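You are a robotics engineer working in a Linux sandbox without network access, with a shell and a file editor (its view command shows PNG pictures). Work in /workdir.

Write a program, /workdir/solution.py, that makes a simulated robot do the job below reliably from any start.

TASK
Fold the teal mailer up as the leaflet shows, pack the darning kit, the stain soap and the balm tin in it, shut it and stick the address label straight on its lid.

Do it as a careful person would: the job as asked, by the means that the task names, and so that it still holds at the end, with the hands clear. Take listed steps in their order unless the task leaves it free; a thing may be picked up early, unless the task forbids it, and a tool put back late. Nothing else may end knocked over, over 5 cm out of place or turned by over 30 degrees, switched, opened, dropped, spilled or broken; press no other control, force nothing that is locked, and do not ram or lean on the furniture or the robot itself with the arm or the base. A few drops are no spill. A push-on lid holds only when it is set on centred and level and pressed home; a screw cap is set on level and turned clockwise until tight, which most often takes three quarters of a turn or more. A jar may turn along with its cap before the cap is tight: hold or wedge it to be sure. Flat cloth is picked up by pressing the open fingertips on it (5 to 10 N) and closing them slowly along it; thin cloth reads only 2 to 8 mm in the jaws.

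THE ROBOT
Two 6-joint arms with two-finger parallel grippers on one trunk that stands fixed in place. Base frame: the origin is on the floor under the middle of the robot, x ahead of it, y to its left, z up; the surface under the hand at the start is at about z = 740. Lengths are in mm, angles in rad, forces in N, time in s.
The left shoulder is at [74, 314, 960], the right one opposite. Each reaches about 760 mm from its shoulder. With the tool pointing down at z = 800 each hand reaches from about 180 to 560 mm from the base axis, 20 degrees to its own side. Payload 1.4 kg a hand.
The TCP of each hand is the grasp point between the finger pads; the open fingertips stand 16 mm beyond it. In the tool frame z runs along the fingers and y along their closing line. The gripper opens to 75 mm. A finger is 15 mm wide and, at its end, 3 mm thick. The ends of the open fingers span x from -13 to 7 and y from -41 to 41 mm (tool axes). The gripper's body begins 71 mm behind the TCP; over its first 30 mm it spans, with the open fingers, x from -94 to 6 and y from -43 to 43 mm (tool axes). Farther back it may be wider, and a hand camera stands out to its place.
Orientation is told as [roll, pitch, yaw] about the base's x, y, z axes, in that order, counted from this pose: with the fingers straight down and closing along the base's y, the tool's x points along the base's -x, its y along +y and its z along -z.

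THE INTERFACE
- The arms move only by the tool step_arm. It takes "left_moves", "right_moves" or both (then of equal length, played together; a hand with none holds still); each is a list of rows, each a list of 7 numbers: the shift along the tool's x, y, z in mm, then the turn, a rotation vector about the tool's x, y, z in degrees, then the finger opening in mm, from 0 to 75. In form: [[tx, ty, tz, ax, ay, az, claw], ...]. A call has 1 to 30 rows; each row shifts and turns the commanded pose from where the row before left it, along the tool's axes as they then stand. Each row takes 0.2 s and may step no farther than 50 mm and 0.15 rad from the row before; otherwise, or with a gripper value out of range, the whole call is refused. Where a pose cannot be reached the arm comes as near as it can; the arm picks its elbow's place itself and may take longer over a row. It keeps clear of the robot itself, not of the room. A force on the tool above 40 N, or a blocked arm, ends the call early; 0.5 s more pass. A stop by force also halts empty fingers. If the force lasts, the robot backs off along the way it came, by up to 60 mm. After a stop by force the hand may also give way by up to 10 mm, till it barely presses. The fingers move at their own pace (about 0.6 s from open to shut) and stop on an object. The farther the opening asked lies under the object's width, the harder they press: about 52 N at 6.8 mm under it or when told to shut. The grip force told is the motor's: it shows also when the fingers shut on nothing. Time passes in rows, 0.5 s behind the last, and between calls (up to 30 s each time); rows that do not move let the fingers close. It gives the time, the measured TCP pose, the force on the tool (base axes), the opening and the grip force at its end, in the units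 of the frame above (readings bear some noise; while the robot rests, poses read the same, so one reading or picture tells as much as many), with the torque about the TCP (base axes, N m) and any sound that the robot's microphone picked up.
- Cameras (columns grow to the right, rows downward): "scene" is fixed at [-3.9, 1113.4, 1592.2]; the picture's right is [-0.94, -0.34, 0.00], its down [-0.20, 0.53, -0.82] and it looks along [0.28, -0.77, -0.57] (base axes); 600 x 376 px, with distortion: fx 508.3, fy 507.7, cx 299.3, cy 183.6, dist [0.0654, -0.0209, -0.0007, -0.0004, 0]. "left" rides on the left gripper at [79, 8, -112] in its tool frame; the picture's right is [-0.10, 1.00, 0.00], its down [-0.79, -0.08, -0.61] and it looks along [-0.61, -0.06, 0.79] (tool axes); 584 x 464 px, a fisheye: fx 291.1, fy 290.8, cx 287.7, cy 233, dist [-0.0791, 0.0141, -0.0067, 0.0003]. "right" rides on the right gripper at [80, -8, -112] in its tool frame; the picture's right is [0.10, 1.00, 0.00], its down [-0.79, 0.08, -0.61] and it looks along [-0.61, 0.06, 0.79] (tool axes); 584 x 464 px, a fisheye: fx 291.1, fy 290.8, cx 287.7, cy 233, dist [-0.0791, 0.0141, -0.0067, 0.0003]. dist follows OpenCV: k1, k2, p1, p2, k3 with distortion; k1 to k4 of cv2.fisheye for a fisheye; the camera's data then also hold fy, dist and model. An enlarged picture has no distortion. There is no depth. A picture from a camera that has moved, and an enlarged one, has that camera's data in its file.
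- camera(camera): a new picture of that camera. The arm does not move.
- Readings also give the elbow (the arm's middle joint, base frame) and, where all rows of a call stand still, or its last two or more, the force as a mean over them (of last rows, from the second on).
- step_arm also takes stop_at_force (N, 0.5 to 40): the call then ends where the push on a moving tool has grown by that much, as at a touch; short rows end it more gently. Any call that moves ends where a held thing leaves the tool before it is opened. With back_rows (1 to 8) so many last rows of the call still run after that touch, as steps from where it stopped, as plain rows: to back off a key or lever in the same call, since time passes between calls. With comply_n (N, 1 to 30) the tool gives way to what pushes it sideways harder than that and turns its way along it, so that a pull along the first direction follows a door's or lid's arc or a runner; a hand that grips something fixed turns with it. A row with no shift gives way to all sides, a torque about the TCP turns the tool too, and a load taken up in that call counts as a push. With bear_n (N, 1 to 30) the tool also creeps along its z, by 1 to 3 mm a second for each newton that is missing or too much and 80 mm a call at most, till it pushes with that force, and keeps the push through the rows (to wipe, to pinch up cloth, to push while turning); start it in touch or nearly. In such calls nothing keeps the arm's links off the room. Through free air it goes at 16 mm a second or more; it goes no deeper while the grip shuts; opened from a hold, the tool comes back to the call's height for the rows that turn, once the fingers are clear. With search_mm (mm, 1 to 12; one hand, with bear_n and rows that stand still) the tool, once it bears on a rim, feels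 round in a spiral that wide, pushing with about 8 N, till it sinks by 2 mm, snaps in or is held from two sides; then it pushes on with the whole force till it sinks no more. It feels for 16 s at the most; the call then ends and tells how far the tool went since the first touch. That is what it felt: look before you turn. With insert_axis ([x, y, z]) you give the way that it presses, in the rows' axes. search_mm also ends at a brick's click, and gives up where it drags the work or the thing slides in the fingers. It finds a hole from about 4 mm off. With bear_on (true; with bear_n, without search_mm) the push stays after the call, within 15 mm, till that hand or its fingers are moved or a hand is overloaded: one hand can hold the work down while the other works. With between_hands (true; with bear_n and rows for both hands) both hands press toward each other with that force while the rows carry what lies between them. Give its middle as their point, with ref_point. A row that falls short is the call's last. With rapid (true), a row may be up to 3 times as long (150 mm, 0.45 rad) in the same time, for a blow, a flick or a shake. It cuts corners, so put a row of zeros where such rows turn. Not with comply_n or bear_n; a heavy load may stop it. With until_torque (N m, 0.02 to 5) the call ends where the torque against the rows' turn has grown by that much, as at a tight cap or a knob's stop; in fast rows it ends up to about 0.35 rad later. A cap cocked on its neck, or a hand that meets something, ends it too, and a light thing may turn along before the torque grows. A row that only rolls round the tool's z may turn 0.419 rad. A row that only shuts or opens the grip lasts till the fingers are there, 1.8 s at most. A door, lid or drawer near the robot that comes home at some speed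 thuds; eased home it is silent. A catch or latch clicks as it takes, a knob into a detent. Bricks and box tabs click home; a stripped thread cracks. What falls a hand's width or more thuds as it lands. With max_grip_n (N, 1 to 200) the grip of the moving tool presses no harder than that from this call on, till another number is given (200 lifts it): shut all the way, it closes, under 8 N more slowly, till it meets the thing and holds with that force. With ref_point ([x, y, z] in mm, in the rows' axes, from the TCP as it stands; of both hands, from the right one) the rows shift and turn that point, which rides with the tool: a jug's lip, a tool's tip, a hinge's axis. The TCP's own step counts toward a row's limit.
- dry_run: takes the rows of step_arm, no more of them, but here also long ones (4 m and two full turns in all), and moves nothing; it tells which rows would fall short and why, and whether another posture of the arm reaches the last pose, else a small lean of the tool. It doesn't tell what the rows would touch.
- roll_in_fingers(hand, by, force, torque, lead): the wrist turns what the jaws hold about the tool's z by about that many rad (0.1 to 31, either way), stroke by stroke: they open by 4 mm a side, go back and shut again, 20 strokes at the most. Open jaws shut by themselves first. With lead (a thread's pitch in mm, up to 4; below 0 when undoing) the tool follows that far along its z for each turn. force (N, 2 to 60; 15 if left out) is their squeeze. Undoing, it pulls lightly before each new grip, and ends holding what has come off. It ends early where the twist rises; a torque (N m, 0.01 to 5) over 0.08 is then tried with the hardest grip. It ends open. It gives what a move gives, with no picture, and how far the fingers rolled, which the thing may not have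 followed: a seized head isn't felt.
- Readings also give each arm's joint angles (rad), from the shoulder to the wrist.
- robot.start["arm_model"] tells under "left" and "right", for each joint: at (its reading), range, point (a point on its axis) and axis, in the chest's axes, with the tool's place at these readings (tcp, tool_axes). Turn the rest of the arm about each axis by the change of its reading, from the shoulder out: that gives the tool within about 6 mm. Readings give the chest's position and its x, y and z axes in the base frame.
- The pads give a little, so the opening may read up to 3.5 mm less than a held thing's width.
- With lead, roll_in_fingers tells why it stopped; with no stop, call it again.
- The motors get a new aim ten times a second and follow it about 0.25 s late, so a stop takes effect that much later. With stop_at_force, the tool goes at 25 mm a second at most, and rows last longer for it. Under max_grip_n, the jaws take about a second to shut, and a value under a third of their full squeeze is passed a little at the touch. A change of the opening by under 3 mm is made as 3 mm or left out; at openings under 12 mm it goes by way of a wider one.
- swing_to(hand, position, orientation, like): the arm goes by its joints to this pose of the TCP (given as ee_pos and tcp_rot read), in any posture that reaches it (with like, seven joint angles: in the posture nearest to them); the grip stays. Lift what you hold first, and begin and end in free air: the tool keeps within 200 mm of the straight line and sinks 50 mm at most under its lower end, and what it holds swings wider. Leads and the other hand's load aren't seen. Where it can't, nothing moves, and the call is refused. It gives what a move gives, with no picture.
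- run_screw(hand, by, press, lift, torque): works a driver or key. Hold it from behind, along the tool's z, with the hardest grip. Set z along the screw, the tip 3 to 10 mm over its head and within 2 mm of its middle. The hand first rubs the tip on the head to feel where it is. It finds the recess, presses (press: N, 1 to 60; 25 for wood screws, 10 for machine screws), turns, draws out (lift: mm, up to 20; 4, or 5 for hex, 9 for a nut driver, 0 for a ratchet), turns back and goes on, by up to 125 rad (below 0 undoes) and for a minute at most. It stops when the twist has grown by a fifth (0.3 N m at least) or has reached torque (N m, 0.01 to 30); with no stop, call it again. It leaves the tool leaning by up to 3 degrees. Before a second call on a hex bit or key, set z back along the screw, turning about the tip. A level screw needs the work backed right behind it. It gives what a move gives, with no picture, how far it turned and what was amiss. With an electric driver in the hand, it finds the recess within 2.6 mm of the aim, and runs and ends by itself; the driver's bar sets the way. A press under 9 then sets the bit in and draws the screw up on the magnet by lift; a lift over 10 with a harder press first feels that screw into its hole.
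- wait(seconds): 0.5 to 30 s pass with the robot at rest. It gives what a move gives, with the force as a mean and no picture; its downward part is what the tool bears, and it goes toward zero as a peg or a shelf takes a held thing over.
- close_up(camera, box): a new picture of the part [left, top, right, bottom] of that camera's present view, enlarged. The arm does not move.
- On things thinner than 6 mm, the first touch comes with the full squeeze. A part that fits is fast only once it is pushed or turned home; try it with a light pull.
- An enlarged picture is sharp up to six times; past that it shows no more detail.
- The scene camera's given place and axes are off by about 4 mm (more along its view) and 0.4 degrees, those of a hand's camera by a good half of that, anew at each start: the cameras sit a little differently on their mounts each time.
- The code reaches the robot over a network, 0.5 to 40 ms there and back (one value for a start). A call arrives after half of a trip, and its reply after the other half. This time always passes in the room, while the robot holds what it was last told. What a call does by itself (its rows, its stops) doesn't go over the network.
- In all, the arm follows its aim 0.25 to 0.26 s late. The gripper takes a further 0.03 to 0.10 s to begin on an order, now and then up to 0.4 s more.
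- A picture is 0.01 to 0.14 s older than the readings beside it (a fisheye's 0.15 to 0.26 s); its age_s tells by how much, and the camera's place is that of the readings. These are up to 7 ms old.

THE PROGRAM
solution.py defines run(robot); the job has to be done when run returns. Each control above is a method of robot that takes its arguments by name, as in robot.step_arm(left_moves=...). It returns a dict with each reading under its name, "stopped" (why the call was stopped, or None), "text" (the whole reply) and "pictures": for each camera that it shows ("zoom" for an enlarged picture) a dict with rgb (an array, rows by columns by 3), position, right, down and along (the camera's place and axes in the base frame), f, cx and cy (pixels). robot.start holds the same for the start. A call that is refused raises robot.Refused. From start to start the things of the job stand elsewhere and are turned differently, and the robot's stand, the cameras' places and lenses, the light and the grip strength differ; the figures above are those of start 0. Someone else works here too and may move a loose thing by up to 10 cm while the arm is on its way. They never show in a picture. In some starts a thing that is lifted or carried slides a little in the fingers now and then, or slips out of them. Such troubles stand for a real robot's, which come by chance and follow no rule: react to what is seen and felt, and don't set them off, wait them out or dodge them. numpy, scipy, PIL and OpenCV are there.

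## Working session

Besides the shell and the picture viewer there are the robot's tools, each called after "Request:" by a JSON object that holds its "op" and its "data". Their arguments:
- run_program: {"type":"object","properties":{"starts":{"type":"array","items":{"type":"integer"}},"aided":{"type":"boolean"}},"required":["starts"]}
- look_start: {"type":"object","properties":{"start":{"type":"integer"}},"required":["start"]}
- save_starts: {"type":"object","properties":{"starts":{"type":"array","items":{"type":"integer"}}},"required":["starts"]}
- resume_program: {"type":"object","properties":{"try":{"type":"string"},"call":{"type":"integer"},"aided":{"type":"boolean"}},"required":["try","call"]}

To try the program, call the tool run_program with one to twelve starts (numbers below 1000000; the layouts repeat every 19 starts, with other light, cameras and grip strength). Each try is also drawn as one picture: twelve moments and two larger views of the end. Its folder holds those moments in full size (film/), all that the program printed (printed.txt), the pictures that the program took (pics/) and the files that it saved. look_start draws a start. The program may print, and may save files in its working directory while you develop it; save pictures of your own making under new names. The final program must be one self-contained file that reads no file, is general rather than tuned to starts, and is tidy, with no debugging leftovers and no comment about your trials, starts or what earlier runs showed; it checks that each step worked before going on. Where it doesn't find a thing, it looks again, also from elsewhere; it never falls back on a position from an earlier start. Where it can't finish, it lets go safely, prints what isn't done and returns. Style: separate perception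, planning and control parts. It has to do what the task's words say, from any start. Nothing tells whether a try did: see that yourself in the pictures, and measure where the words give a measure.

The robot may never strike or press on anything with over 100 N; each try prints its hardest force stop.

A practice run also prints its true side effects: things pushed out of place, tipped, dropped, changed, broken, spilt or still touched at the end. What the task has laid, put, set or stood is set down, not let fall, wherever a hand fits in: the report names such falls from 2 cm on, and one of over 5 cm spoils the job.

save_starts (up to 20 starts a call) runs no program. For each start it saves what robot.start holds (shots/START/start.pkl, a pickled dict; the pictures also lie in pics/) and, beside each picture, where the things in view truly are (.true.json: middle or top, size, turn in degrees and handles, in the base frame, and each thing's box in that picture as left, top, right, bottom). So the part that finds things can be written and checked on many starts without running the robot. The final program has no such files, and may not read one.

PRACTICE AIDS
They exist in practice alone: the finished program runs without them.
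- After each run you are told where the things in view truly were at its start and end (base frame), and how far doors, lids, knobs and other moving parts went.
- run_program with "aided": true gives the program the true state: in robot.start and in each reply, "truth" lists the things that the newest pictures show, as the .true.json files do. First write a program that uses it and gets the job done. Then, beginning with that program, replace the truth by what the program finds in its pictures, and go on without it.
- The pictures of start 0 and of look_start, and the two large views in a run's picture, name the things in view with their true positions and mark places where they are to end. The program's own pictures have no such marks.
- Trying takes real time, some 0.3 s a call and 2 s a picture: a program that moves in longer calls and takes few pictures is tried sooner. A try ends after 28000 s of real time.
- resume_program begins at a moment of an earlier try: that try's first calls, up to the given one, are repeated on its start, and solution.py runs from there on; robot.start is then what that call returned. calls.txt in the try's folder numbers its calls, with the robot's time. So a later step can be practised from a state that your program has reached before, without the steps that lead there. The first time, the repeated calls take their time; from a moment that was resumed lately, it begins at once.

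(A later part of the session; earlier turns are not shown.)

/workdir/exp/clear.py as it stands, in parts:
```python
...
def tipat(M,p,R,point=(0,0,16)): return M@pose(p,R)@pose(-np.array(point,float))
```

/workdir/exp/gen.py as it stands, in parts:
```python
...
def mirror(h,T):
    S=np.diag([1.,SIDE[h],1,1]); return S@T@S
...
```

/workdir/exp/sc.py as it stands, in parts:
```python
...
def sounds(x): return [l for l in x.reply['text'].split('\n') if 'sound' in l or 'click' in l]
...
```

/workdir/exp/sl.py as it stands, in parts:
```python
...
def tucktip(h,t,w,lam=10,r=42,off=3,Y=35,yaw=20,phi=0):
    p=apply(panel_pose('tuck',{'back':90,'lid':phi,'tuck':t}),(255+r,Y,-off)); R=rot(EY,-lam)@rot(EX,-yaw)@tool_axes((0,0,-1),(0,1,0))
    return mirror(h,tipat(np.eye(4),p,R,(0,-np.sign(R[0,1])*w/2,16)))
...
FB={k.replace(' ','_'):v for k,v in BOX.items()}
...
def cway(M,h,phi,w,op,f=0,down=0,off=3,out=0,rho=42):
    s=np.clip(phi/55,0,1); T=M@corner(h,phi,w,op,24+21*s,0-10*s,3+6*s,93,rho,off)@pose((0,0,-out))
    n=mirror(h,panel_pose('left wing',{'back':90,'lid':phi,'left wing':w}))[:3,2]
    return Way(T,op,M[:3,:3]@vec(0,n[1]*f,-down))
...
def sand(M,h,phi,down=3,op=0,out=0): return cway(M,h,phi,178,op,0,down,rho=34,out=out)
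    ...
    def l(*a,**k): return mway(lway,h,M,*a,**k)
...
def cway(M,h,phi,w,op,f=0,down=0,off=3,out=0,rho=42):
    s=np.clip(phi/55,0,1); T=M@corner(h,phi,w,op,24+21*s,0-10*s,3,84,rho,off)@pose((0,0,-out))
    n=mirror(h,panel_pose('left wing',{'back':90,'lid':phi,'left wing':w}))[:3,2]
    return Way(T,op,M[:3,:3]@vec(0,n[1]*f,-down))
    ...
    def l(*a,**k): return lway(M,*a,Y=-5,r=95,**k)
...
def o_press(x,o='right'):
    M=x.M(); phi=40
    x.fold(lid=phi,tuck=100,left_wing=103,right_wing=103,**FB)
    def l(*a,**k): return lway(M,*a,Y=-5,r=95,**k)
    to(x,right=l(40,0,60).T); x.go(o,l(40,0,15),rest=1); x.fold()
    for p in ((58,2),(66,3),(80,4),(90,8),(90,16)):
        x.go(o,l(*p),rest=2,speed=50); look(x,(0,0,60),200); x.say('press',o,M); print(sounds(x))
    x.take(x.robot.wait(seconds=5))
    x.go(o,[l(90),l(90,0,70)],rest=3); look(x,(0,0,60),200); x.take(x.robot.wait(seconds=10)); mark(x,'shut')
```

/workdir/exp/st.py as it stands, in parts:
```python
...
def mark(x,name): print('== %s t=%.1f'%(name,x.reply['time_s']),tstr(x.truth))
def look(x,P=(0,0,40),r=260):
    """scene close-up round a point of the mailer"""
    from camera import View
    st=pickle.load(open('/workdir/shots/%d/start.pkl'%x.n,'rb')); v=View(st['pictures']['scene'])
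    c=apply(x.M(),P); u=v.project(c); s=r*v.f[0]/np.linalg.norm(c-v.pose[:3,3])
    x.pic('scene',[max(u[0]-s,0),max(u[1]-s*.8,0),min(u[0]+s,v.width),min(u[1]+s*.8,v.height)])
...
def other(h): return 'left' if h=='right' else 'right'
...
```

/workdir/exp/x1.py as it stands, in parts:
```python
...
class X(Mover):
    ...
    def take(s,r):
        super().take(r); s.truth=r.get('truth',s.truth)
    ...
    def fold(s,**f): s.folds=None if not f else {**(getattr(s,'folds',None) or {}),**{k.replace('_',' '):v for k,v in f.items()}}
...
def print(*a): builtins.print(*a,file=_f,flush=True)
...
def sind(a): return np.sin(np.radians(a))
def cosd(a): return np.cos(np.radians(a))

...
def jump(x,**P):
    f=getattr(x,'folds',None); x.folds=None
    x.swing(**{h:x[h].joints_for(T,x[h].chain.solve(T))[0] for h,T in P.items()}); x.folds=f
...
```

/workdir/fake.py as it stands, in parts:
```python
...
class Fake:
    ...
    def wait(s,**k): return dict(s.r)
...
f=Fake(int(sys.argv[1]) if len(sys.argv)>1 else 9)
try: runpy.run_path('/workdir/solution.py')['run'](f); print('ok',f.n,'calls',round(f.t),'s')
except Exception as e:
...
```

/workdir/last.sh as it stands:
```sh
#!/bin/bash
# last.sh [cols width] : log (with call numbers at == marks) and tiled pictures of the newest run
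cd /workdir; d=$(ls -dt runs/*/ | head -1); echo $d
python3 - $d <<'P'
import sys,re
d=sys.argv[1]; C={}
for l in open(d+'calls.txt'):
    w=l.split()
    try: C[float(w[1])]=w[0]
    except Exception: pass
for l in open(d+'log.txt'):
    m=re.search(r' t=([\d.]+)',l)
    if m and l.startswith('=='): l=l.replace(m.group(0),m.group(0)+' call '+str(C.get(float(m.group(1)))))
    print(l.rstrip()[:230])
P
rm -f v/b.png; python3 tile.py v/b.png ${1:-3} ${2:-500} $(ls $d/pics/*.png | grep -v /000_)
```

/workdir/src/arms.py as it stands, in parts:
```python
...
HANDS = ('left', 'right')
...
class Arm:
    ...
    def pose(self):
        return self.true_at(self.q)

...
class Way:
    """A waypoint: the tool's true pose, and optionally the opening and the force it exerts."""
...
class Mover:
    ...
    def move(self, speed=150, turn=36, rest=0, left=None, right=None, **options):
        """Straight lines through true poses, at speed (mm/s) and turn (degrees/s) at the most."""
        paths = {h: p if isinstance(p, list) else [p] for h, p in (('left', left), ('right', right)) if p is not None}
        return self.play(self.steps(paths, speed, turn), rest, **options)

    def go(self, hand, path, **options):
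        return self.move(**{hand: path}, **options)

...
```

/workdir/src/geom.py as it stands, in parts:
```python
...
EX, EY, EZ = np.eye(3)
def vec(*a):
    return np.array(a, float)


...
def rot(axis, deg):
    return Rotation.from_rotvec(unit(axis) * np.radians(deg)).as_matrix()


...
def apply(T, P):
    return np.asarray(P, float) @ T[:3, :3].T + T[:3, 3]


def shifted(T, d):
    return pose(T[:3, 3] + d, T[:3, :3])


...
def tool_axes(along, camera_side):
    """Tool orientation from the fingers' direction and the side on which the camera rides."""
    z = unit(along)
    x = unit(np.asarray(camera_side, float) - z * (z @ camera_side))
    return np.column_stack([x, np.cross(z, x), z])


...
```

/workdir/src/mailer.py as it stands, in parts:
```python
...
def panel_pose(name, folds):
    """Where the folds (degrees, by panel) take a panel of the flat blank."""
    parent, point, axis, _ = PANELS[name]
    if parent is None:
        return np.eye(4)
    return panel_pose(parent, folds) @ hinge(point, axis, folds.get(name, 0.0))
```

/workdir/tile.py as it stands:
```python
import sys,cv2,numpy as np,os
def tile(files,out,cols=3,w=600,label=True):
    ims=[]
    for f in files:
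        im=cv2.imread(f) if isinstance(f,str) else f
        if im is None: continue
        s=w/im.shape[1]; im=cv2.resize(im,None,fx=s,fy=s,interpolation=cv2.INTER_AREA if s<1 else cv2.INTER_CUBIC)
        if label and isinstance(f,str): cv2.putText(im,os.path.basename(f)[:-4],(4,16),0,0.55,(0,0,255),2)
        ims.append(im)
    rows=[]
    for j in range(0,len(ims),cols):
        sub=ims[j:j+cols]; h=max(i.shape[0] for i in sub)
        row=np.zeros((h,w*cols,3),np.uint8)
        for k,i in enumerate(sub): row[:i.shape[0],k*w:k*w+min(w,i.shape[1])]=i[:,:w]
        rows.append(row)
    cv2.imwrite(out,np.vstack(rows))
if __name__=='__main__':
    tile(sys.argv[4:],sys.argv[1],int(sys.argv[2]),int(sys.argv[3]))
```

```bash
cd /workdir && ./last.sh 4 400 | sed -E 's/ (lbe|lfe|rbe|rfe|li|lo|lt|ri|ro|rt|F)=[-0-9.]+//g'
```

```text
runs/075_start9/
tuck over tip [ 45.3 -31.4 201.2] err [-8.6 -1.2 -1.3] F [-4.2 -3.3  2.1] w63.6 | [425.0, 87.0, 741.0] -10 t0 L=8.5 T=78.2 lw=12 rw=-1.4
tuck over tip [ 67.5 -32.1 182.2] err [12.2 -2.2 15. ] F [0.6 0.2 6. ] w42.0 | [425.0, 87.0, 741.0] -10 t0 L=-3 T=127 lw=12 rw=-1.4
tuck over tip [ 65.8 -29.1 184.8] err [ 6.9  0.4 33.7] F [-4.5 -6.3  5.4] w4.7 | [425.0, 87.0, 741.0] -10 t0 T=167.8 lw=12 rw=-1.4
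== tuck done t=387.9 call 176 [425.0, 87.0, 742.0] -10 t0 B=89 L=-0.4 T=100.7 lw=12
== placed t=394.6 call 179 [406.0, 5.0, 741.0] 0 t0 B=89.1 L=-0.4 T=100.7 lw=12 rw=-1.4
twist tip [ 54.7 -72.6 157.1] err [ 0.5 16.9 20.7] F [-12.9 -26.4  14.2] w13.0 | [409.0, 16.0, 753.0] -2 t7 L=3.3 rw=71.9
   RESUME stopped in row 4 (right hand): the held thing left the tool; the commanded pose is now the measured one
== twisted t=409.7 call 186 [408.0, 12.0, 742.0] -1 t0 B=89.3 lw=12 rw=38.6
corner tip [ 48.1 -66.9 152.2] err [ 0.1  1.4 -0. ] F [ 1.3 -2.9 -1. ] w41.8 | [409.0, 10.0, 742.0] 0 t0 L=1.1 T=100.7 rw=125.3
holder tip [-23.8  95.5  32.3] err [ 5.6  8.3 -2.8] F [-0.6  1.6  0.1] w8.6 | [409.0, 10.0, 742.0] 0 t0 L=1.1 T=100.7 rw=125.3
sandwich tip [ 59.8 -65.2 153.4] err [ 4.  -7.  -0.1] F [-1.6 -2.6  0.1] w6.2 | [407.0, 11.0, 742.0] -1 t0 L=1.3 T=100.6 rw=172
== R holds t=426.6 call 193 [409.0, 19.0, 743.0] -5 t1 B=90.7 T=77.7 lw=12 rw=172
```

View /workdir/v/b.png

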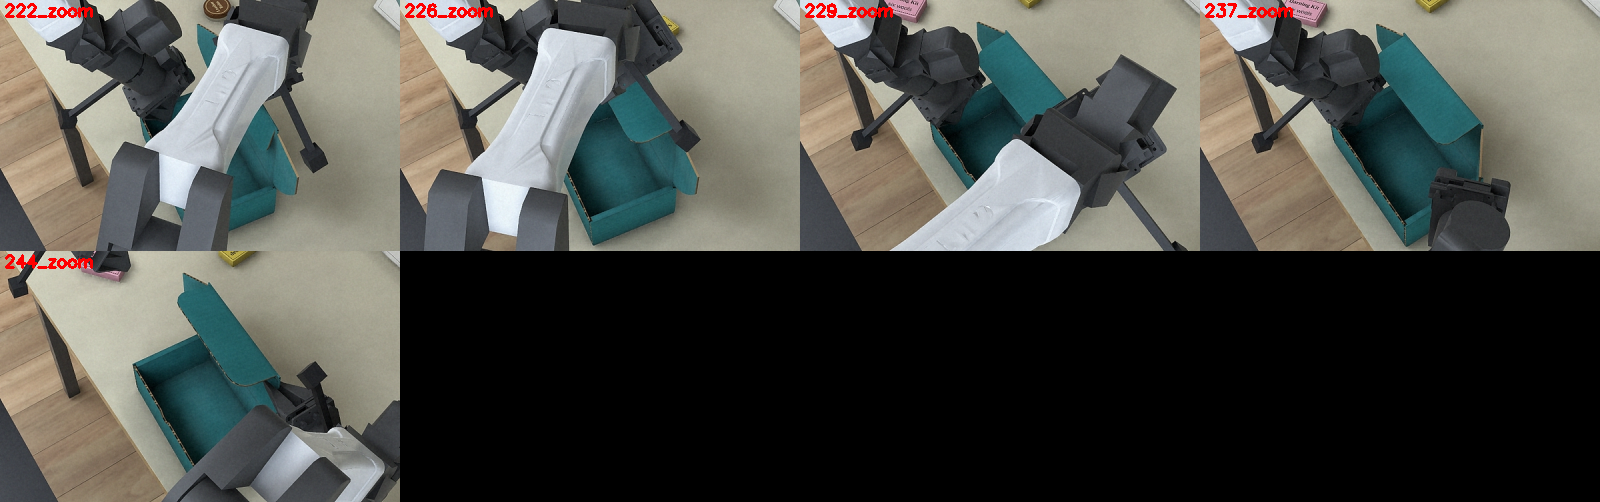

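```bash
cd /workdir && cat >> exp/sl.py <<'E'
def o_release(x,h,M,phi=3):
    x.go(h,[cway(M,h,phi,*p,rho=r) for *p,r in ((155,24,0,36),(130,46,0,40),(100,62,0,40),(80,62,0,40))]+[cway(M,h,phi,80,62,out=60)],rest=2,speed=70)
def o_tuck(x,h,hold=10):
    M=x.M(); o=other(h); base=x[o].push
    def a(t,w,f=0,lam=10,r=42,off=3):
        n=panel_pose('tuck',{'back':90,'tuck':t})[:3,2]
        return Way(M@tucktip(h,t,w,lam,r,off,30,33),w,M[:3,:3]@n*f)
    x.fold(tuck=42,left_wing=103,right_wing=172,**FB)
    x.go(h,shifted(x[h].aim,(0,0,70))); to(x,**{h:a(48,40,0,38,105,25).T}); x.go(h,[a(48,40,0,38,95,25),a(45,50,0,30,50,15)],rest=1); x.fold()
    for P in ([a(55,58,2,25),a(70,64,3,20),a(90,65,4)],[a(115,62,4),a(140,42,4)],[a(160,22,2,5),a(178,0,0,0)]):
        x.move(**{h:P,o:[Way(push=base-w.push*(1,1,0)*.7) for w in P]},rest=2,speed=60); x.say('tuck over',h,M)
    look(x,(0,0,120),220); x.take(x.robot.wait(seconds=hold))
    x.go(h,[a(140,42),a(110,62),a(85,65,0,15),a(85,65,0,25,42,35)],rest=3); look(x,(0,0,120),220); mark(x,'tuck done')
def o_lower(x,h):
    M=x.M()
    def s(phi,n,down):
        w=sand(M,h,phi,down); w.push=w.push+M[:3,:3]@vec(-cosd(phi),0,-sind(phi))*n; return w
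    x.go(h,[s(3,0,7)]+[s(p,2,7) for p in (15,30,45)],rest=2,turn=20); x.say('low',h,M); look(x,(0,0,80),220)
    x.go(h,s(28,0,2),rest=2,turn=20); x.say('up',h,M); look(x,(0,0,80),220); M=x.M(); phi=30 if FAKE else ang(x,'L'); phi=30 if np.isnan(phi) else phi
    o_release(x,h,M,phi); look(x,(0,0,80),220); mark(x,'released')
E
cat > solution.py <<'E'
import sys; sys.path.insert(0,'/workdir/exp')
from sl import *
def run(robot):
    x=X(robot)
    if FAKE:
        x.goal=G=pose((396,15,740),rot(EZ,-1)); jump(x,**{h:sand(G,h,3).T for h in HANDS})
    x.take(robot.wait(seconds=8)); o_release(x,'left',x.M()); x.go('right',Way(push=(0,0,-4))); look(x,(0,0,120),220); mark(x,'L off')
    o_tuck(x,'left'); x.go('left',shifted(x['left'].aim,(-20,150,30))); o_lower(x,'right'); o_press(x)
E
python3 fake.py
```

```text
ok 34 calls 53 s
```

Request:
{"op": "resume_program", "data": {"try": "074_start9", "call": 194, "aided": true}}

```text
start 9: the program ran to its end; ended at 516 s after 37 calls; force stops 0; side effects: none; picture: runs/076_start9/film.png
truly, at the start (base frame, mm): teal mailer middle [436.0, 37.0, 741.0], turned -104.0 degrees; darning kit middle [434.0, 381.0, 748.0], turned -53.0 degrees; teal mailer inside top [440.0, 36.0, 743.0], turned -104.0 degrees; stain soap middle [655.0, 276.0, 748.0], turned -172.0 degrees; balm tin middle [629.0, 367.0, 748.0], turned 85.0 degrees; address label middle [432.0, -355.0, 815.0], turned -90.0 degrees; teal mailer left front ear middle [373.0, 185.0, 741.0], turned to -0.0 degrees (shut 90.0, open 0.0); label feeder middle [470.0, -354.0, 777.0], turned -90.0 degrees; teal mailer left wall top middle [478.0, 207.0, 741.0], turned to 0.0 degrees (shut 90.0, open 0.0); teal mailer left inner wall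 middle [486.0, 243.0, 741.0], turned to 0.0 degrees (shut 90.0, open 0.0); teal mailer left outer wall middle [469.0, 171.0, 741.0], turned to 0.0 degrees (shut 90.0, open 0.0); teal mailer front wall middle [341.0, 60.0, 741.0], turned to 0.0 degrees (shut 90.0, open 0.0); teal mailer right inner wall middle [385.0, -168.0, 741.0], turned to 0.0 degrees (shut 90.0, open 0.0); teal mailer left back ear middle [560.0, 139.0, 741.0], turned to 0.0 degrees (shut 90.0, open 0.0); teal mailer right wall top middle [394.0, -133.0, 741.0], turned to 0.0 degrees (shut 90.0, open 0.0); teal mailer right front ear middle [311.0, -65.0, 741.0], turned to -0.0 degrees (shut 90.0, open 0.0)
truly, at the end (base frame, mm): teal mailer middle [415.0, 150.0, 741.0], turned -88.0 degrees; darning kit middle [434.0, 381.0, 748.0], turned -53.0 degrees; teal mailer inside top [419.0, 150.0, 743.0], turned -88.0 degrees; stain soap middle [655.0, 276.0, 748.0], turned -172.0 degrees; balm tin middle [629.0, 367.0, 748.0], turned 85.0 degrees; address label middle [432.0, -355.0, 815.0], turned -90.0 degrees; teal mailer right lid wing middle [438.0, 64.0, 862.0], turned to 102.9 degrees (shut 90.0, open 0.0); teal mailer right wall top middle [418.0, 50.0, 810.0], turned to 88.0 degrees (shut 90.0, open 0.0); teal mailer tuck flap middle [410.0, 150.0, 934.0], turned to 60.4 degrees (shut 90.0, open 0.0); teal mailer right front ear middle [383.0, 49.0, 774.0], turned to 89.6 degrees (shut 90.0, open 0.0); teal mailer right outer wall middle [418.0, 46.0, 776.0], turned to 89.6 degrees (shut 90.0, open 0.0); teal mailer right inner wall middle [418.0, 54.0, 776.0], turned to 91.4 degrees (shut 90.0, open 0.0); teal mailer lid middle [459.0, 151.0, 869.0], turned to 17.0 degrees (shut 90.0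, open 0.0); teal mailer left lid wing middle [432.0, 237.0, 862.0], turned to 102.1 degrees (shut 90.0, open 0.0); teal mailer front wall middle [350.0, 148.0, 775.0], turned to 89.5 degrees (shut 90.0, open 0.0); teal mailer back wall middle [478.0, 152.0, 776.0], turned to 90.7 degrees (shut 90.0, open 0.0)
truly, parts that move: teal mailer left front ear turns from 90 (shut) to 0 (open) degrees: -0 at the start, -0 to 89.9 on the way, 89.6 at the end; teal mailer left wall top turns from 90 (shut) to 0 (open) degrees: 0 at the start, 0 to 94.1 on the way, 92.9 at the end; teal mailer left inner wall turns from 90 (shut) to 0 (open) degrees: 0 at the start, 0 to 86.8 on the way, 86.5 at the end; teal mailer left outer wall turns from 90 (shut) to 0 (open) degrees: 0 at the start, 0 to 90.3 on the way, 89.6 at the end; teal mailer front wall turns from 90 (shut) to 0 (open) degrees: 0 at the start, 0 to 89.5 on the way, 89.5 at the end; teal mailer right inner wall turns from 90 (shut) to 0 (open) degrees: 0 at the start, 0 to 91.4 on the way, 91.4 at the end; teal mailer left back ear turns from 90 (shut) to 0 (open) degrees: 0 at the start, 0 to 89.9 on the way, 89.6 at the end; teal mailer right wall top turns from 90 (shut) to 0 (open) degrees: 0 at the start, 0 to 88.1 on the way, 88 at the end
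```

```bash
cd /workdir && ./last.sh 4 400 | sed -E 's/ (lbe|lfe|rbe|rfe|li|lo|lt|ri|ro|rt|F)=[-0-9.]+//g'
```

```text
runs/076_start9/
== L off t=444.2 call 197 [398.0, 16.0, 741.0] -2 t0 B=90.2 L=-0.3 T=41.8 lw=102.8 rw=172
tuck over tip [ 42.7  30.1 193.8] err [-10.7  -0.   -8.6] F [-4.4  0.6  1.2] w63.8 | [400.0, 17.0, 745.0] -3 t3 B=90.2 L=2.3 T=97.9 lw=102.8 rw=172
tuck over tip [ 52.7  30.1 180.9] err [-1.7  0.2 13.9] F [-2.8  0.7  8.4] w42.7 | [401.0, 17.0, 748.0] -3 t6 B=90.2 L=7.4 T=114.7 lw=102.8 rw=172
tuck over tip [ 70.   23.1 194.7] err [10.8 -5.9 43.3] F [-1.8  3.  10.5] w0.0 | [404.0, 16.0, 750.0] -3 t8 B=90.1 L=11.9 T=63.1 lw=102.8 rw=172
== tuck done t=471.9 call 208 [398.0, 19.0, 743.0] -1 t1 B=90.2 L=2.9 T=62.4 lw=102.7 rw=172
low tip [ -2.9 -55.3 129.6] err [-4.2  2.4  2.8] F [ 2.1 -0.9  5.1] w5.8 | [397.0, 28.0, 744.0] -4 t1 B=91.1 L=42.5 T=62.4 lw=102.6 rw=172
up tip [ 21.  -56.6 143.8] err [-0.2  1.6  1.7] F [-1.5 -0.2  2.4] w5.5 | [398.0, 30.0, 742.0] -1 t0 B=91.1 L=26.2 T=62.4 lw=102.6 rw=172
== released t=482.9 call 215 [400.0, 37.0, 741.0] -1 t0 B=91.1 L=18.6 T=62.3 lw=102.5 rw=103.5
press tip [-20.3 -10.9 114.8] err [-4.6 -5.6 -7. ] F [2.2 1.2 0.7] w0.0 | [408.0, 143.0, 741.0] 2 t0 L=23.1 T=64.4 lw=102.1 rw=102.9
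[]
press tip [-28.4 -12.8 102.9] err [-6.2 -7.3 -7.3] F [0.8 0.2 1. ] w0.0 | [409.0, 146.0, 741.0] 2 t0 L=24.1 T=66 lw=102.1 rw=102.9
[]
press tip [-37.8 -13.8  81. ] err [-8.2 -8.3 -7.2] F [ 0.7 -0.4  2.3] w0.0 | [410.0, 148.0, 741.0] 1 t0 B=90.7 L=28.7 T=78.5 lw=102.1 rw=102.9
[]
press tip [-50.7 -26.   50.7] err [-18.7 -19.7 -20.6] F [-1.  -1.2  2. ] w0.0 | [413.0, 150.0, 741.0] 1 t0 B=90.7 L=27.5 T=85.5 lw=102.1 rw=102.9
[]
press tip [-74.4 -54.3  21.4] err [-41.1 -46.4 -49.3] F [-0.6 -0.7  0.6] w0.0 | [415.0, 150.0, 741.0] 2 t0 L=18.3 T=62.5 lw=102.1 rw=102.9
[]
== shut t=515.6 call 231 [415.0, 150.0, 741.0] 2 t0 L=17 T=60.4 lw=102.1 rw=102.9
```

View /workdir/v/b.png

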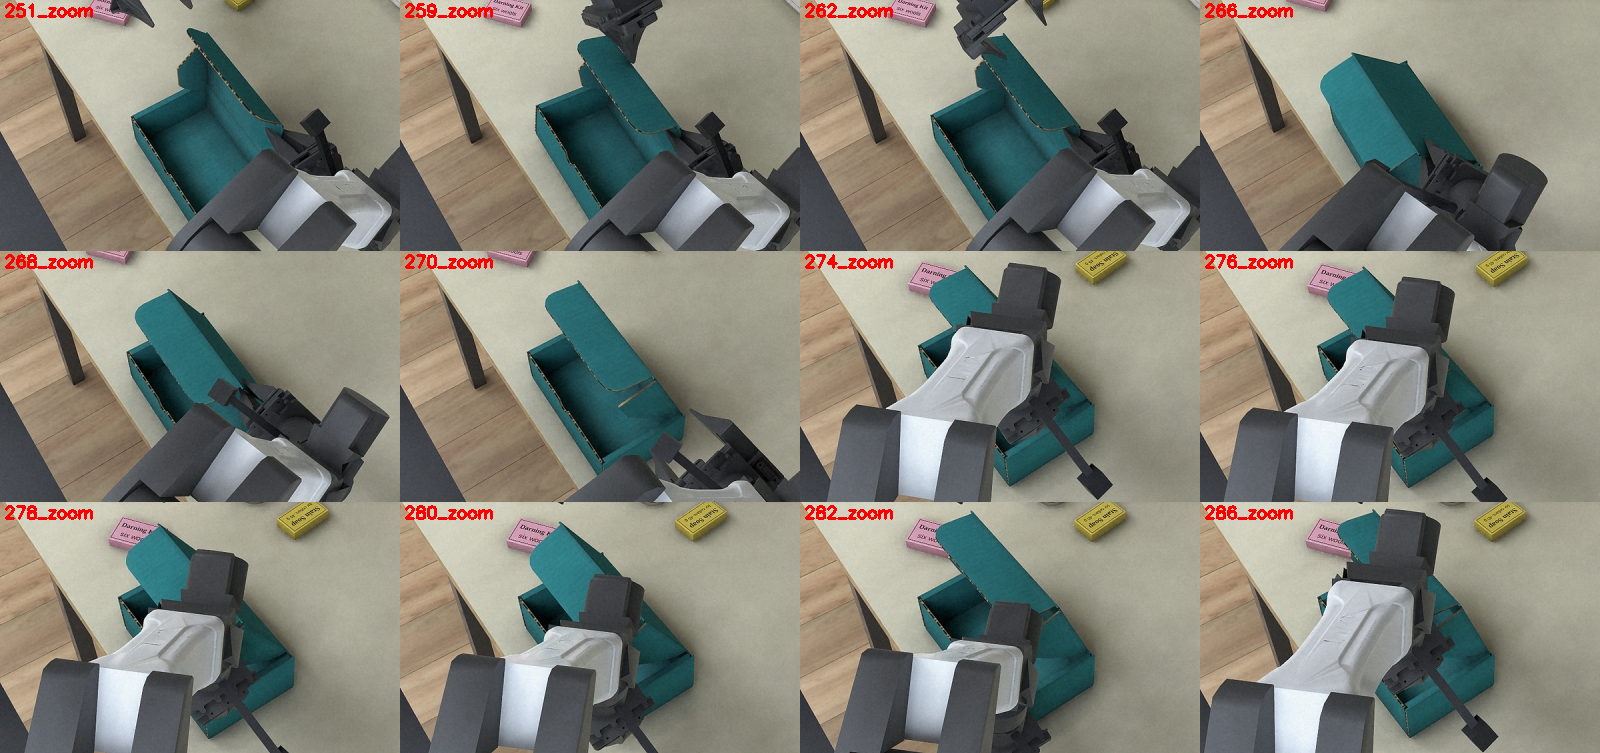

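```bash
cd /workdir && python3 - <<'E'
s=open('/workdir/exp/sl.py').read()
s=s.replace("""for P in ([a(55,58,2,25),a(70,64,3,20),a(90,65,4)],[a(115,62,4),a(140,42,4)],[a(160,22,2,5),a(178,0,0,0)]):
        x.move(""","""for P in ([a(55,62,2,25),a(70,72,3,15),a(90,75,4,5)],[a(115,75,5,0),a(140,66,5,0)],[a(160,35,3,0),a(178,0,0,0)]):
        x.move(""")
s=s.replace("""    M=x.M(); phi=40
""","""    M=x.M(); phi=20 if FAKE else ang(x,'L'); phi=20 if np.isnan(phi) else phi
""").replace("""to(x,right=l(40,0,60).T); x.go(o,l(40,0,15),rest=1); x.fold()
    for p in ((58,2),""","""x.go(o,shifted(x[o].aim,(0,-40,90))); to(x,right=shifted(l(phi,0,30).T,(0,-20,90))); x.go(o,[l(phi,0,30),l(phi,0,10)],rest=1); x.fold()
    for p in ((35,2),(55,3),""")
open('/workdir/exp/sl.py','w').write(s)
s=open('/workdir/solution.py').read()
s=s.replace("x.take(robot.wait(seconds=8)); o_release(x,'left',x.M()); x.go('right',Way(push=(0,0,-4))); look(x,(0,0,120),220); mark(x,'L off')","if FAKE: o_release(x,'left',x.M())")
open('/workdir/solution.py','w').write(s)
E
python3 fake.py
```

```text
[('o_press', 207)] {'right finger/lid': 1.0, 'right finger/tuck': 1.0}
ok 35 calls 56 s
```

Request:
{"op": "resume_program", "data": {"try": "076_start9", "call": 197, "aided": true}}

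```text
start 9: the program ran to its end; ended at 519 s after 36 calls; force stops 0; side effects: care parcel right dust is still touched; picture: runs/077_start9/film.png
truly, at the start (base frame, mm): teal mailer middle [436.0, 37.0, 741.0], turned -104.0 degrees; darning kit middle [434.0, 381.0, 748.0], turned -53.0 degrees; teal mailer inside top [440.0, 36.0, 743.0], turned -104.0 degrees; stain soap middle [655.0, 276.0, 748.0], turned -172.0 degrees; balm tin middle [629.0, 367.0, 748.0], turned 85.0 degrees; address label middle [432.0, -355.0, 815.0], turned -90.0 degrees; teal mailer left front ear middle [373.0, 185.0, 741.0], turned to -0.0 degrees (shut 90.0, open 0.0); label feeder middle [470.0, -354.0, 777.0], turned -90.0 degrees; teal mailer left wall top middle [478.0, 207.0, 741.0], turned to 0.0 degrees (shut 90.0, open 0.0); teal mailer left inner wall middle [486.0, 243.0, 741.0], turned to 0.0 degrees (shut 90.0, open 0.0); teal mailer left outer wall middle [469.0, 171.0, 741.0], turned to 0.0 degrees (shut 90.0, open 0.0); teal mailer front wall middle [341.0, 60.0, 741.0], turned to 0.0 degrees (shut 90.0, open 0.0); teal mailer right inner wall middle [385.0, -168.0, 741.0], turned to 0.0 degrees (shut 90.0, open 0.0); teal mailer left back ear middle [560.0, 139.0, 741.0], turned to 0.0 degrees (shut 90.0, open 0.0); teal mailer right wall top middle [394.0, -133.0, 741.0], turned to 0.0 degrees (shut 90.0, open 0.0); teal mailer right front ear middle [311.0, -65.0, 741.0], turned to -0.0 degrees (shut 90.0, open 0.0)
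truly, at the end (base frame, mm): teal mailer middle [267.0, 39.0, 718.0], turned -101.0 degrees; darning kit middle [434.0, 381.0, 748.0], turned -53.0 degrees; teal mailer inside top [269.0, 38.0, 722.0], turned -101.0 degrees; stain soap middle [655.0, 276.0, 748.0], turned -172.0 degrees; balm tin middle [629.0, 367.0, 748.0], turned 85.0 degrees; address label middle [432.0, -355.0, 815.0], turned -90.0 degrees; teal mailer back wall middle [300.0, 24.0, 781.0], turned to 90.6 degrees (shut 90.0, open 0.0); teal mailer lid middle [232.0, 29.0, 848.0], turned to 17.5 degrees (shut 90.0, open 0.0); teal mailer left lid wing middle [233.0, 119.0, 841.0], turned to 102.4 degrees (shut 90.0, open 0.0); teal mailer right lid wing middle [202.0, -45.0, 821.0], turned to 116.1 degrees (shut 90.0, open 0.0); teal mailer left wall top middle [249.0, 136.0, 788.0], turned to 92.8 degrees (shut 90.0, open 0.0); teal mailer right back ear middle [258.0, -66.0, 751.0], turned to 89.6 degrees (shut 90.0, open 0.0); teal mailer left outer wall middle [268.0, 140.0, 760.0], turned to 89.6 degrees (shut 90.0, open 0.0); teal mailer tuck flap middle [154.0, 39.0, 887.0], turned to 38.4 degrees (shut 90.0, open 0.0); teal mailer right wall top middle [210.0, -59.0, 762.0], turned to 88.0 degrees (shut 90.0, open 0.0); teal mailer right inner wall middle [229.0, -55.0, 735.0], turned to 91.4 degrees (shut 90.0, open 0.0)
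truly, parts that move: teal mailer left front ear turns from 90 (shut) to 0 (open) degrees: -0 at the start, -0 to -0 on the way, -0 at the end; teal mailer left wall top turns from 90 (shut) to 0 (open) degrees: 0 at the start, 0 to 92.9 on the way, 92.8 at the end; teal mailer left inner wall turns from 90 (shut) to 0 (open) degrees: 0 at the start, 0 to 86.5 on the way, 86.5 at the end; teal mailer left outer wall turns from 90 (shut) to 0 (open) degrees: 0 at the start, 0 to 89.6 on the way, 89.6 at the end; teal mailer front wall turns from 90 (shut) to 0 (open) degrees: 0 at the start, 0 to 89.5 on the way, 89.5 at the end; teal mailer right inner wall turns from 90 (shut) to 0 (open) degrees: 0 at the start, 0 to 91.4 on the way, 91.4 at the end; teal mailer left back ear turns from 90 (shut) to 0 (open) degrees: 0 at the start, 0 to 0 on the way, 0 at the end; teal mailer right wall top turns from 90 (shut) to 0 (open) degrees: 0 at the start, 0 to 88.1 on the way, 88 at the end
```

```bash
cd /workdir && ./last.sh 4 400 | sed -E 's/ (lbe|lfe|rbe|rfe|li|lo|lt|ri|ro|rt|F)=[-0-9.]+//g'
```

```text
runs/077_start9/
tuck over tip [ 53.1  37.2 185. ] err [ -5.8   6.5 -14.9] F [-4.   1.2 -1.4] w75.0 | [401.0, 17.0, 743.0] -3 t1 B=90.2 L=0.4 T=46.6 lw=102.8 rw=172
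tuck over tip [ 75.4  34.8 167.2] err [8.2 4.4 4.2] F [-0.7 -0.3  5.5] w66.5 | [400.0, 17.0, 742.0] -3 t0 B=90.2 L=-1.1 T=35.9 lw=102.8 rw=172
tuck over tip [ 76.8  29.9 177.2] err [17.4 -0.2 26.5] F [1.4 1.  8.3] w33.7 | [399.0, 13.0, 742.0] 0 t0 B=90.4 L=-0.3 T=13.5 lw=102.8 rw=172
== tuck done t=472.5 call 207 [400.0, 14.0, 742.0] -1 t0 B=90.4 L=0.3 T=39 lw=102.7 rw=172
low tip [ -4.1 -56.2 129.9] err [-5.4  1.5  3.1] F [ 1.4 -1.7  5.8] w5.8 | [397.0, 23.0, 743.0] -3 t1 B=91.1 L=41.5 T=39 rw=172
up tip [ 21.6 -56.9 144.2] err [0.5 1.3 2. ] F [-3.6 -0.2  3.5] w5.5 | [399.0, 25.0, 742.0] 0 t0 B=91.1 L=25.8 T=39 rw=172
== released t=483.5 call 214 [401.0, 32.0, 741.0] 0 t0 B=91 L=18 T=38.9 lw=102.5 rw=103.5
press tip [ 10.8  -9.3 144.1] err [-0.3 -4.1 -4.8] F [3.7 2.3 1.2] w0.0 | [383.0, 30.0, 742.0] -1 t0 B=91.1 L=24.6 T=38.8 lw=102.5 rw=103.3
[]
press tip [-11.3 -10.1 120.2] err [ 1.3 -4.8 -5.8] F [2.5 1.5 1.2] w0.0 | [351.0, 30.0, 742.0] -4 t0 B=91.1 L=26.4 T=38.5 lw=102.4 rw=103.2
[]
press tip [-18.9  -8.7 109.6] err [ 2.9 -3.6 -0.8] F [2.7 1.7 2.5] w0.0 | [344.0, 31.0, 742.0] -4 t0 B=91.1 L=32.5 T=38.5 lw=102.4 rw=103.1
[]
press tip [-38.4 -16.9  77.6] err [ -8.8 -11.2 -10.5] F [0.6 0.7 1. ] w0.0 | [267.0, 39.0, 719.0] -12 t33 B=91 L=17.4 lw=102.4 rw=115.5
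[]
press tip [-52.6 -27.5  46.1] err [-20.5 -21.1 -25.2] F [ 0.1 -0.2  1. ] w0.0 | [267.0, 39.0, 719.0] -11 t33 B=91 L=17.5 lw=102.4 rw=115.6
[]
press tip [-76.3 -52.7  21.5] err [-42.9 -44.8 -49.3] F [0.4 0.5 0.7] w0.0 | [267.0, 39.0, 719.0] -11 t33 B=90.9 L=17.5 rw=115.7
[]
== shut t=519.2 call 233 [267.0, 39.0, 718.0] -11 t34 B=90.6 L=17.5 T=38.4 lw=102.4 rw=116.1
```

View /workdir/v/b.png

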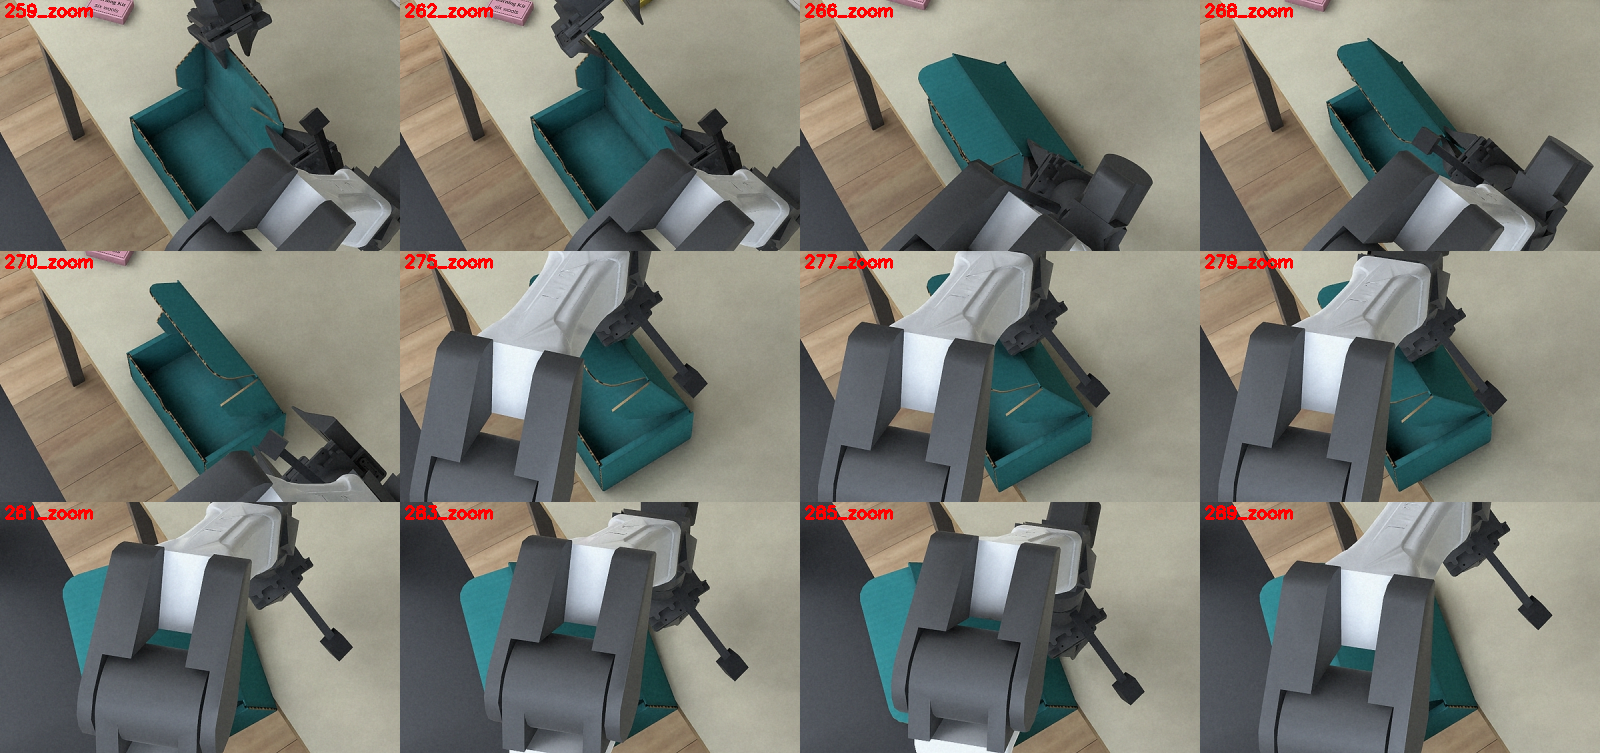

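```bash
cd /workdir
cat >> exp/sl.py <<'E'
def knee(M,h,phi,t,w,lam,f=0,down=0,s=40,off=3,Y=25,yaw=22,up=0):
    T=panel_pose('tuck',{'back':90,'lid':phi,'tuck':t}); R=rot(EY,-lam)@rot(EX,-yaw)@tool_axes((0,0,-1),(0,1,0))
    P=mirror(h,tipat(np.eye(4),apply(T,(255+s,Y,1.5-off))+vec(0,0,up),R,(0,-np.sign(R[0,1])*w/2,16)))
    return Way(M@P,w,M[:3,:3]@(T[:3,2]*f+vec(0,0,-down)))
def p_close(x):
    h,o='left','right'; M=x.M(); x.go(h,shifted(x[h].aim,(0,20,70)))
    def s(phi,n,down):
        w=sand(M,o,phi,down); w.push=w.push+M[:3,:3]@vec(-cosd(phi),0,-sind(phi))*n; return w
    x.go(o,[s(3,0,7)]+[s(p,2,7) for p in (15,30,46)],rest=2,turn=20); look(x,(0,0,80),220); x.say('low',o,M); M2=x.M()
    p=44; x.fold(lid=p,tuck=42,left_wing=103,right_wing=172,**FB)
    def k(*a,**kw): return knee(M2,h,*a,**kw)
    to(x,left=k(p,42,70,0,up=50).T); x.go(h,[k(p,42,70,0,up=40),k(p,42,70,0,up=8)],rest=1); x.fold(); base=x[o].push
    for P in ([k(p,55,70,0,2),k(p,75,72,3,3.5)],[k(p,95,66,6,5),k(p,110,58,10,5.5)]):
        x.move(left=P,right=[Way(push=base-w.push*(.8,.8,.8)) for w in P],rest=2,speed=50); x.say('tuck',h,M2); x.say('    ',o,M2)
    x.move(left=k(p,114,42,12,0,6),right=Way(push=(0,0,-2)),rest=3,speed=50); x.say('knee',h,M2); print(x.reply['left_grasp_force']); look(x,(0,0,80),220); mark(x,'knee')
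    o_release(x,o,x.M(),p); look(x,(0,0,80),220); mark(x,'released'); x.say('    ',h,M2)
    for q in (56,63,70):
        x.go(h,k(q,114,42,q-33,0,8),rest=2,speed=40); look(x,(0,0,60),200); x.say('lower',h,M2)
    mark(x,'in')
    def l(phi,w,f,off=3,r=85,lam=30):
        T=panel_pose('lid',{'back':90,'lid':phi}); R=rot(EY,-lam)@rot(EX,-22)@tool_axes((0,0,-1),(0,1,0))
        return Way(tipat(M2,apply(T,(132.5+r,25,1.5-off)),R,(0,np.sign(R[0,1])*w/2,16)),w,(0,0,-f))
    x.go(h,[l(70,65,3),l(70,65,0,30)],rest=2); look(x,(0,0,60),200); x.say('open',h,M2); print(sounds(x))
    x.go(h,[l(70,65,0,60,lam=10),l(70,0,0,30,lam=10),l(70,0,2,lam=10)])
    for q,f in ((80,4),(90,8),(90,16)):
        x.go(h,l(q,0,f,lam=10),rest=2,speed=50); print(sounds(x)); look(x,(0,0,60),200); x.say('press',h,M2)
    x.go(h,[l(90,0,0,lam=10),l(90,0,0,70,lam=10),shifted(l(90,0,0,70,lam=10).T,(0,150,30))],rest=3); x.take(x.robot.wait(seconds=10)); look(x,(0,0,60),200); mark(x,'shut')
E
cat > solution.py <<'E'
import sys; sys.path.insert(0,'/workdir/exp')
from sl import *
def run(robot):
    x=X(robot)
    if FAKE:
        x.goal=G=pose((398,16,740),rot(EZ,-2)); jump(x,**{h:sand(G,h,3).T for h in HANDS}); o_release(x,'left',x.M())
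    p_close(x)
E
python3 fake.py
```

```text
FAIL Trouble('the left hand cannot reach [454. 205. 994.] [-0.2  0.8  1.2  1.6  0.5  1.1]') [('solution.py', 7), ('sl.py', 237)]
```

```bash
cd /workdir && sed -i 's/x.go(h,shifted(x\[h\].aim,(0,20,70)))$/x.go(h,shifted(x[h].aim,(-30,20,30)))/' exp/sl.py && python3 fake.py
```

```text
[('p_close', 243)] {'right finger/lid': -6.0, 'right finger/tuck': 1.0, 'right finger/right wing': -6.0}
[('p_close', 243)] {'right finger/lid': -6.0, 'right finger/tuck': 1.0, 'right finger/right wing': -6.0}
ok 30 calls 43 s
```

Request:
{"op": "resume_program", "data": {"try": "076_start9", "call": 197, "aided": true}}

```text
start 9: the program ran to its end; ended at 491 s after 30 calls; force stops 0; side effects: none; picture: runs/078_start9/film.png
truly, at the start (base frame, mm): teal mailer middle [436.0, 37.0, 741.0], turned -104.0 degrees; darning kit middle [434.0, 381.0, 748.0], turned -53.0 degrees; teal mailer inside top [440.0, 36.0, 743.0], turned -104.0 degrees; stain soap middle [655.0, 276.0, 748.0], turned -172.0 degrees; balm tin middle [629.0, 367.0, 748.0], turned 85.0 degrees; address label middle [432.0, -355.0, 815.0], turned -90.0 degrees; teal mailer left front ear middle [373.0, 185.0, 741.0], turned to -0.0 degrees (shut 90.0, open 0.0); label feeder middle [470.0, -354.0, 777.0], turned -90.0 degrees; teal mailer left wall top middle [478.0, 207.0, 741.0], turned to 0.0 degrees (shut 90.0, open 0.0); teal mailer left inner wall middle [486.0, 243.0, 741.0], turned to 0.0 degrees (shut 90.0, open 0.0); teal mailer left outer wall middle [469.0, 171.0, 741.0], turned to 0.0 degrees (shut 90.0, open 0.0); teal mailer front wall middle [341.0, 60.0, 741.0], turned to 0.0 degrees (shut 90.0, open 0.0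); teal mailer right inner wall middle [385.0, -168.0, 741.0], turned to 0.0 degrees (shut 90.0, open 0.0); teal mailer left back ear middle [560.0, 139.0, 741.0], turned to 0.0 degrees (shut 90.0, open 0.0); teal mailer right wall top middle [394.0, -133.0, 741.0], turned to 0.0 degrees (shut 90.0, open 0.0); teal mailer right front ear middle [311.0, -65.0, 741.0], turned to -0.0 degrees (shut 90.0, open 0.0)
truly, at the end (base frame, mm): teal mailer middle [400.0, 30.0, 741.0], turned -93.0 degrees; darning kit middle [434.0, 381.0, 748.0], turned -53.0 degrees; stain soap middle [655.0, 276.0, 748.0], turned -172.0 degrees; balm tin middle [629.0, 367.0, 748.0], turned 85.0 degrees; address label middle [432.0, -355.0, 815.0], turned -90.0 degrees; teal mailer right wall top middle [395.0, -70.0, 810.0], turned to 87.9 degrees (shut 90.0, open 0.0); teal mailer right front ear middle [360.0, -68.0, 774.0], turned to 89.6 degrees (shut 90.0, open 0.0); teal mailer right outer wall middle [395.0, -74.0, 776.0], turned to 89.6 degrees (shut 90.0, open 0.0); teal mailer right lid wing middle [397.0, -56.0, 782.0], turned to 103.2 degrees (shut 90.0, open 0.0); teal mailer right inner wall middle [395.0, -67.0, 776.0], turned to 91.5 degrees (shut 90.0, open 0.0); teal mailer left wall top middle [406.0, 130.0, 809.0], turned to 92.7 degrees (shut 90.0, open 0.0); teal mailer right back ear middle [430.0, -72.0, 774.0], turned to 89.6 degrees (shut 90.0, open 0.0); teal mailer left outer wall middle [406.0, 133.0, 776.0], turned to 89.6 degrees (shut 90.0, open 0.0); teal mailer left lid wing middle [406.0, 116.0, 782.0], turned to 102.5 degrees (shut 90.0, open 0.0); teal mailer left inner wall middle [406.0, 126.0, 776.0], turned to 86.7 degrees (shut 90.0, open 0.0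); teal mailer lid middle [401.0, 30.0, 807.0], turned to 91.4 degrees (shut 90.0, open 0.0)
truly, parts that move: teal mailer left front ear turns from 90 (shut) to 0 (open) degrees: -0 at the start, -0 to -0 on the way, -0 at the end; teal mailer left wall top turns from 90 (shut) to 0 (open) degrees: 0 at the start, 0 to 92.9 on the way, 92.7 at the end; teal mailer left inner wall turns from 90 (shut) to 0 (open) degrees: 0 at the start, 0 to 86.7 on the way, 86.7 at the end; teal mailer left outer wall turns from 90 (shut) to 0 (open) degrees: 0 at the start, 0 to 89.6 on the way, 89.6 at the end; teal mailer front wall turns from 90 (shut) to 0 (open) degrees: 0 at the start, 0 to 90.7 on the way, 89.7 at the end; teal mailer right inner wall turns from 90 (shut) to 0 (open) degrees: 0 at the start, 0 to 91.5 on the way, 91.5 at the end; teal mailer left back ear turns from 90 (shut) to 0 (open) degrees: 0 at the start, 0 to 0 on the way, 0 at the end; teal mailer right wall top turns from 90 (shut) to 0 (open) degrees: 0 at the start, 0 to 88.1 on the way, 87.9 at the end
```

```bash
cd /workdir && ./last.sh 4 400 | sed -E 's/ (lbe|lfe|rbe|rfe|li|lo|lt|ri|ro|rt|F)=[-0-9.]+//g'
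```

```text
runs/078_start9/
low tip [ -5.8 -54.2 128.9] err [-6.1  3.5  3.2] F [ 1.8 -0.4  5.3] w5.8 | [394.0, 27.0, 743.0] -4 t1 L=42.9 T=41.8 lw=102.6 rw=172
tuck tip [-20.7  25.6 142. ] err [ 1.   0.6 -1.2] F [ 0.5 -0.4  3. ] w70.0 | [395.0, 26.0, 743.0] -4 t1 L=44.2 T=78.7 lw=102.6 rw=172
     tip [  1.4 -64.8 128.5] err [-5.7  3.5  2.9] F [0.5 0.1 3.7] w5.9 | [395.0, 26.0, 743.0] -4 t1 L=44.2 T=78.7 lw=102.6 rw=172
tuck tip [ -8.3  25.7 131.2] err [4.3 0.7 2.7] F [-2.3 -0.5  3.8] w58.7 | [395.0, 26.0, 743.0] -4 t1 L=44.8 T=114.7 lw=102.6 rw=172
     tip [ -0.9 -65.  127. ] err [-7.9  3.4  1.4] F [4.2 0.5 3.7] w6.0 | [395.0, 26.0, 743.0] -4 t1 L=44.8 T=114.7 lw=102.6 rw=172
knee tip [-16.9  25.5 127.7] err [1.5 0.6 1.2] F [ 1.3 -0.5  7.5] w43.0 | [398.0, 26.0, 744.0] -4 t1 L=45.2 T=114.7 lw=102.6 rw=172
10.1
== knee t=460.7 call 206 [398.0, 26.0, 744.0] -4 t1 L=45.2 T=114.7 lw=102.6 rw=172
   RESUME stopped in row 3 (left hand): the held thing left the tool; the commanded pose is now the measured one
== released t=464.8 call 209 [401.0, 30.0, 741.0] -4 t0 B=91.1 L=47.3 T=111 lw=102.5 rw=103.3
     tip [-17.7  26.8 127.2] err [0.8 1.8 0.7] F [-0.5  0.3  1.6] w41.4 | [401.0, 30.0, 741.0] -4 t0 B=91.1 L=47.3 T=111 lw=102.5 rw=103.3
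lower tip [-31.6  27.7 103.7] err [-3.   2.6 -3.9] F [ 0.8 -1.   3.2] w41.8 | [401.0, 30.0, 741.0] -4 t0 B=91.1 L=63.2 T=105 lw=102.5 rw=103.3
lower tip [-36.   28.   88.5] err [-3.3  2.9 -7.4] F [ 1.  -0.7  2.2] w41.8 | [401.0, 30.0, 741.0] -4 t0 B=91.1 L=72.6 T=102.2 lw=102.5 rw=103.3
lower tip [-34.3  26.2  84.7] err [0.6 1.2 0.5] F [-2.2  1.3  8.7] w40.8 | [405.0, 28.0, 741.0] -4 t0 B=90.4 L=75.6 T=101.1 lw=102.5 rw=103.2
== in t=468.9 call 214 [405.0, 28.0, 741.0] -4 t0 B=90.4 L=75.6 T=101.1 lw=102.5 rw=103.2
open tip [-20.5  17.2 127.9] err [12.6 -7.3 16.2] F [-0.6 -0.2 -1.9] w65.2 | [403.0, 27.0, 741.0] -3 t0 L=75.4 T=100.7 lw=102.5 rw=103.2
[]
[]
press tip [-11.1  23.1  98. ] err [ 7.8 -1.7 10.2] F [ 0.8 -0.1  0.8] w0.0 | [403.0, 27.0, 741.0] -3 t0 B=90.4 L=75.4 T=100.7 lw=102.5 rw=103.2
[]
press tip [-14.9  23.6  79.2] err [ 5.9 -1.3  6.1] F [ 0.7 -0.3  3. ] w0.0 | [403.0, 27.0, 741.0] -3 t0 B=90.4 L=85.7 T=93.7 lw=102.5 rw=103.2
[]
press tip [-19.3  27.   69.4] err [ 1.9  1.8 -3.5] F [ 0.  -0.3  6.6] w0.0 | [400.0, 30.0, 741.0] -3 t0 B=90.7 L=91.4 T=88.2 lw=102.5 rw=103.2
== shut t=491.1 call 227 [400.0, 30.0, 741.0] -3 t0 lw=102.5 rw=103.2
```

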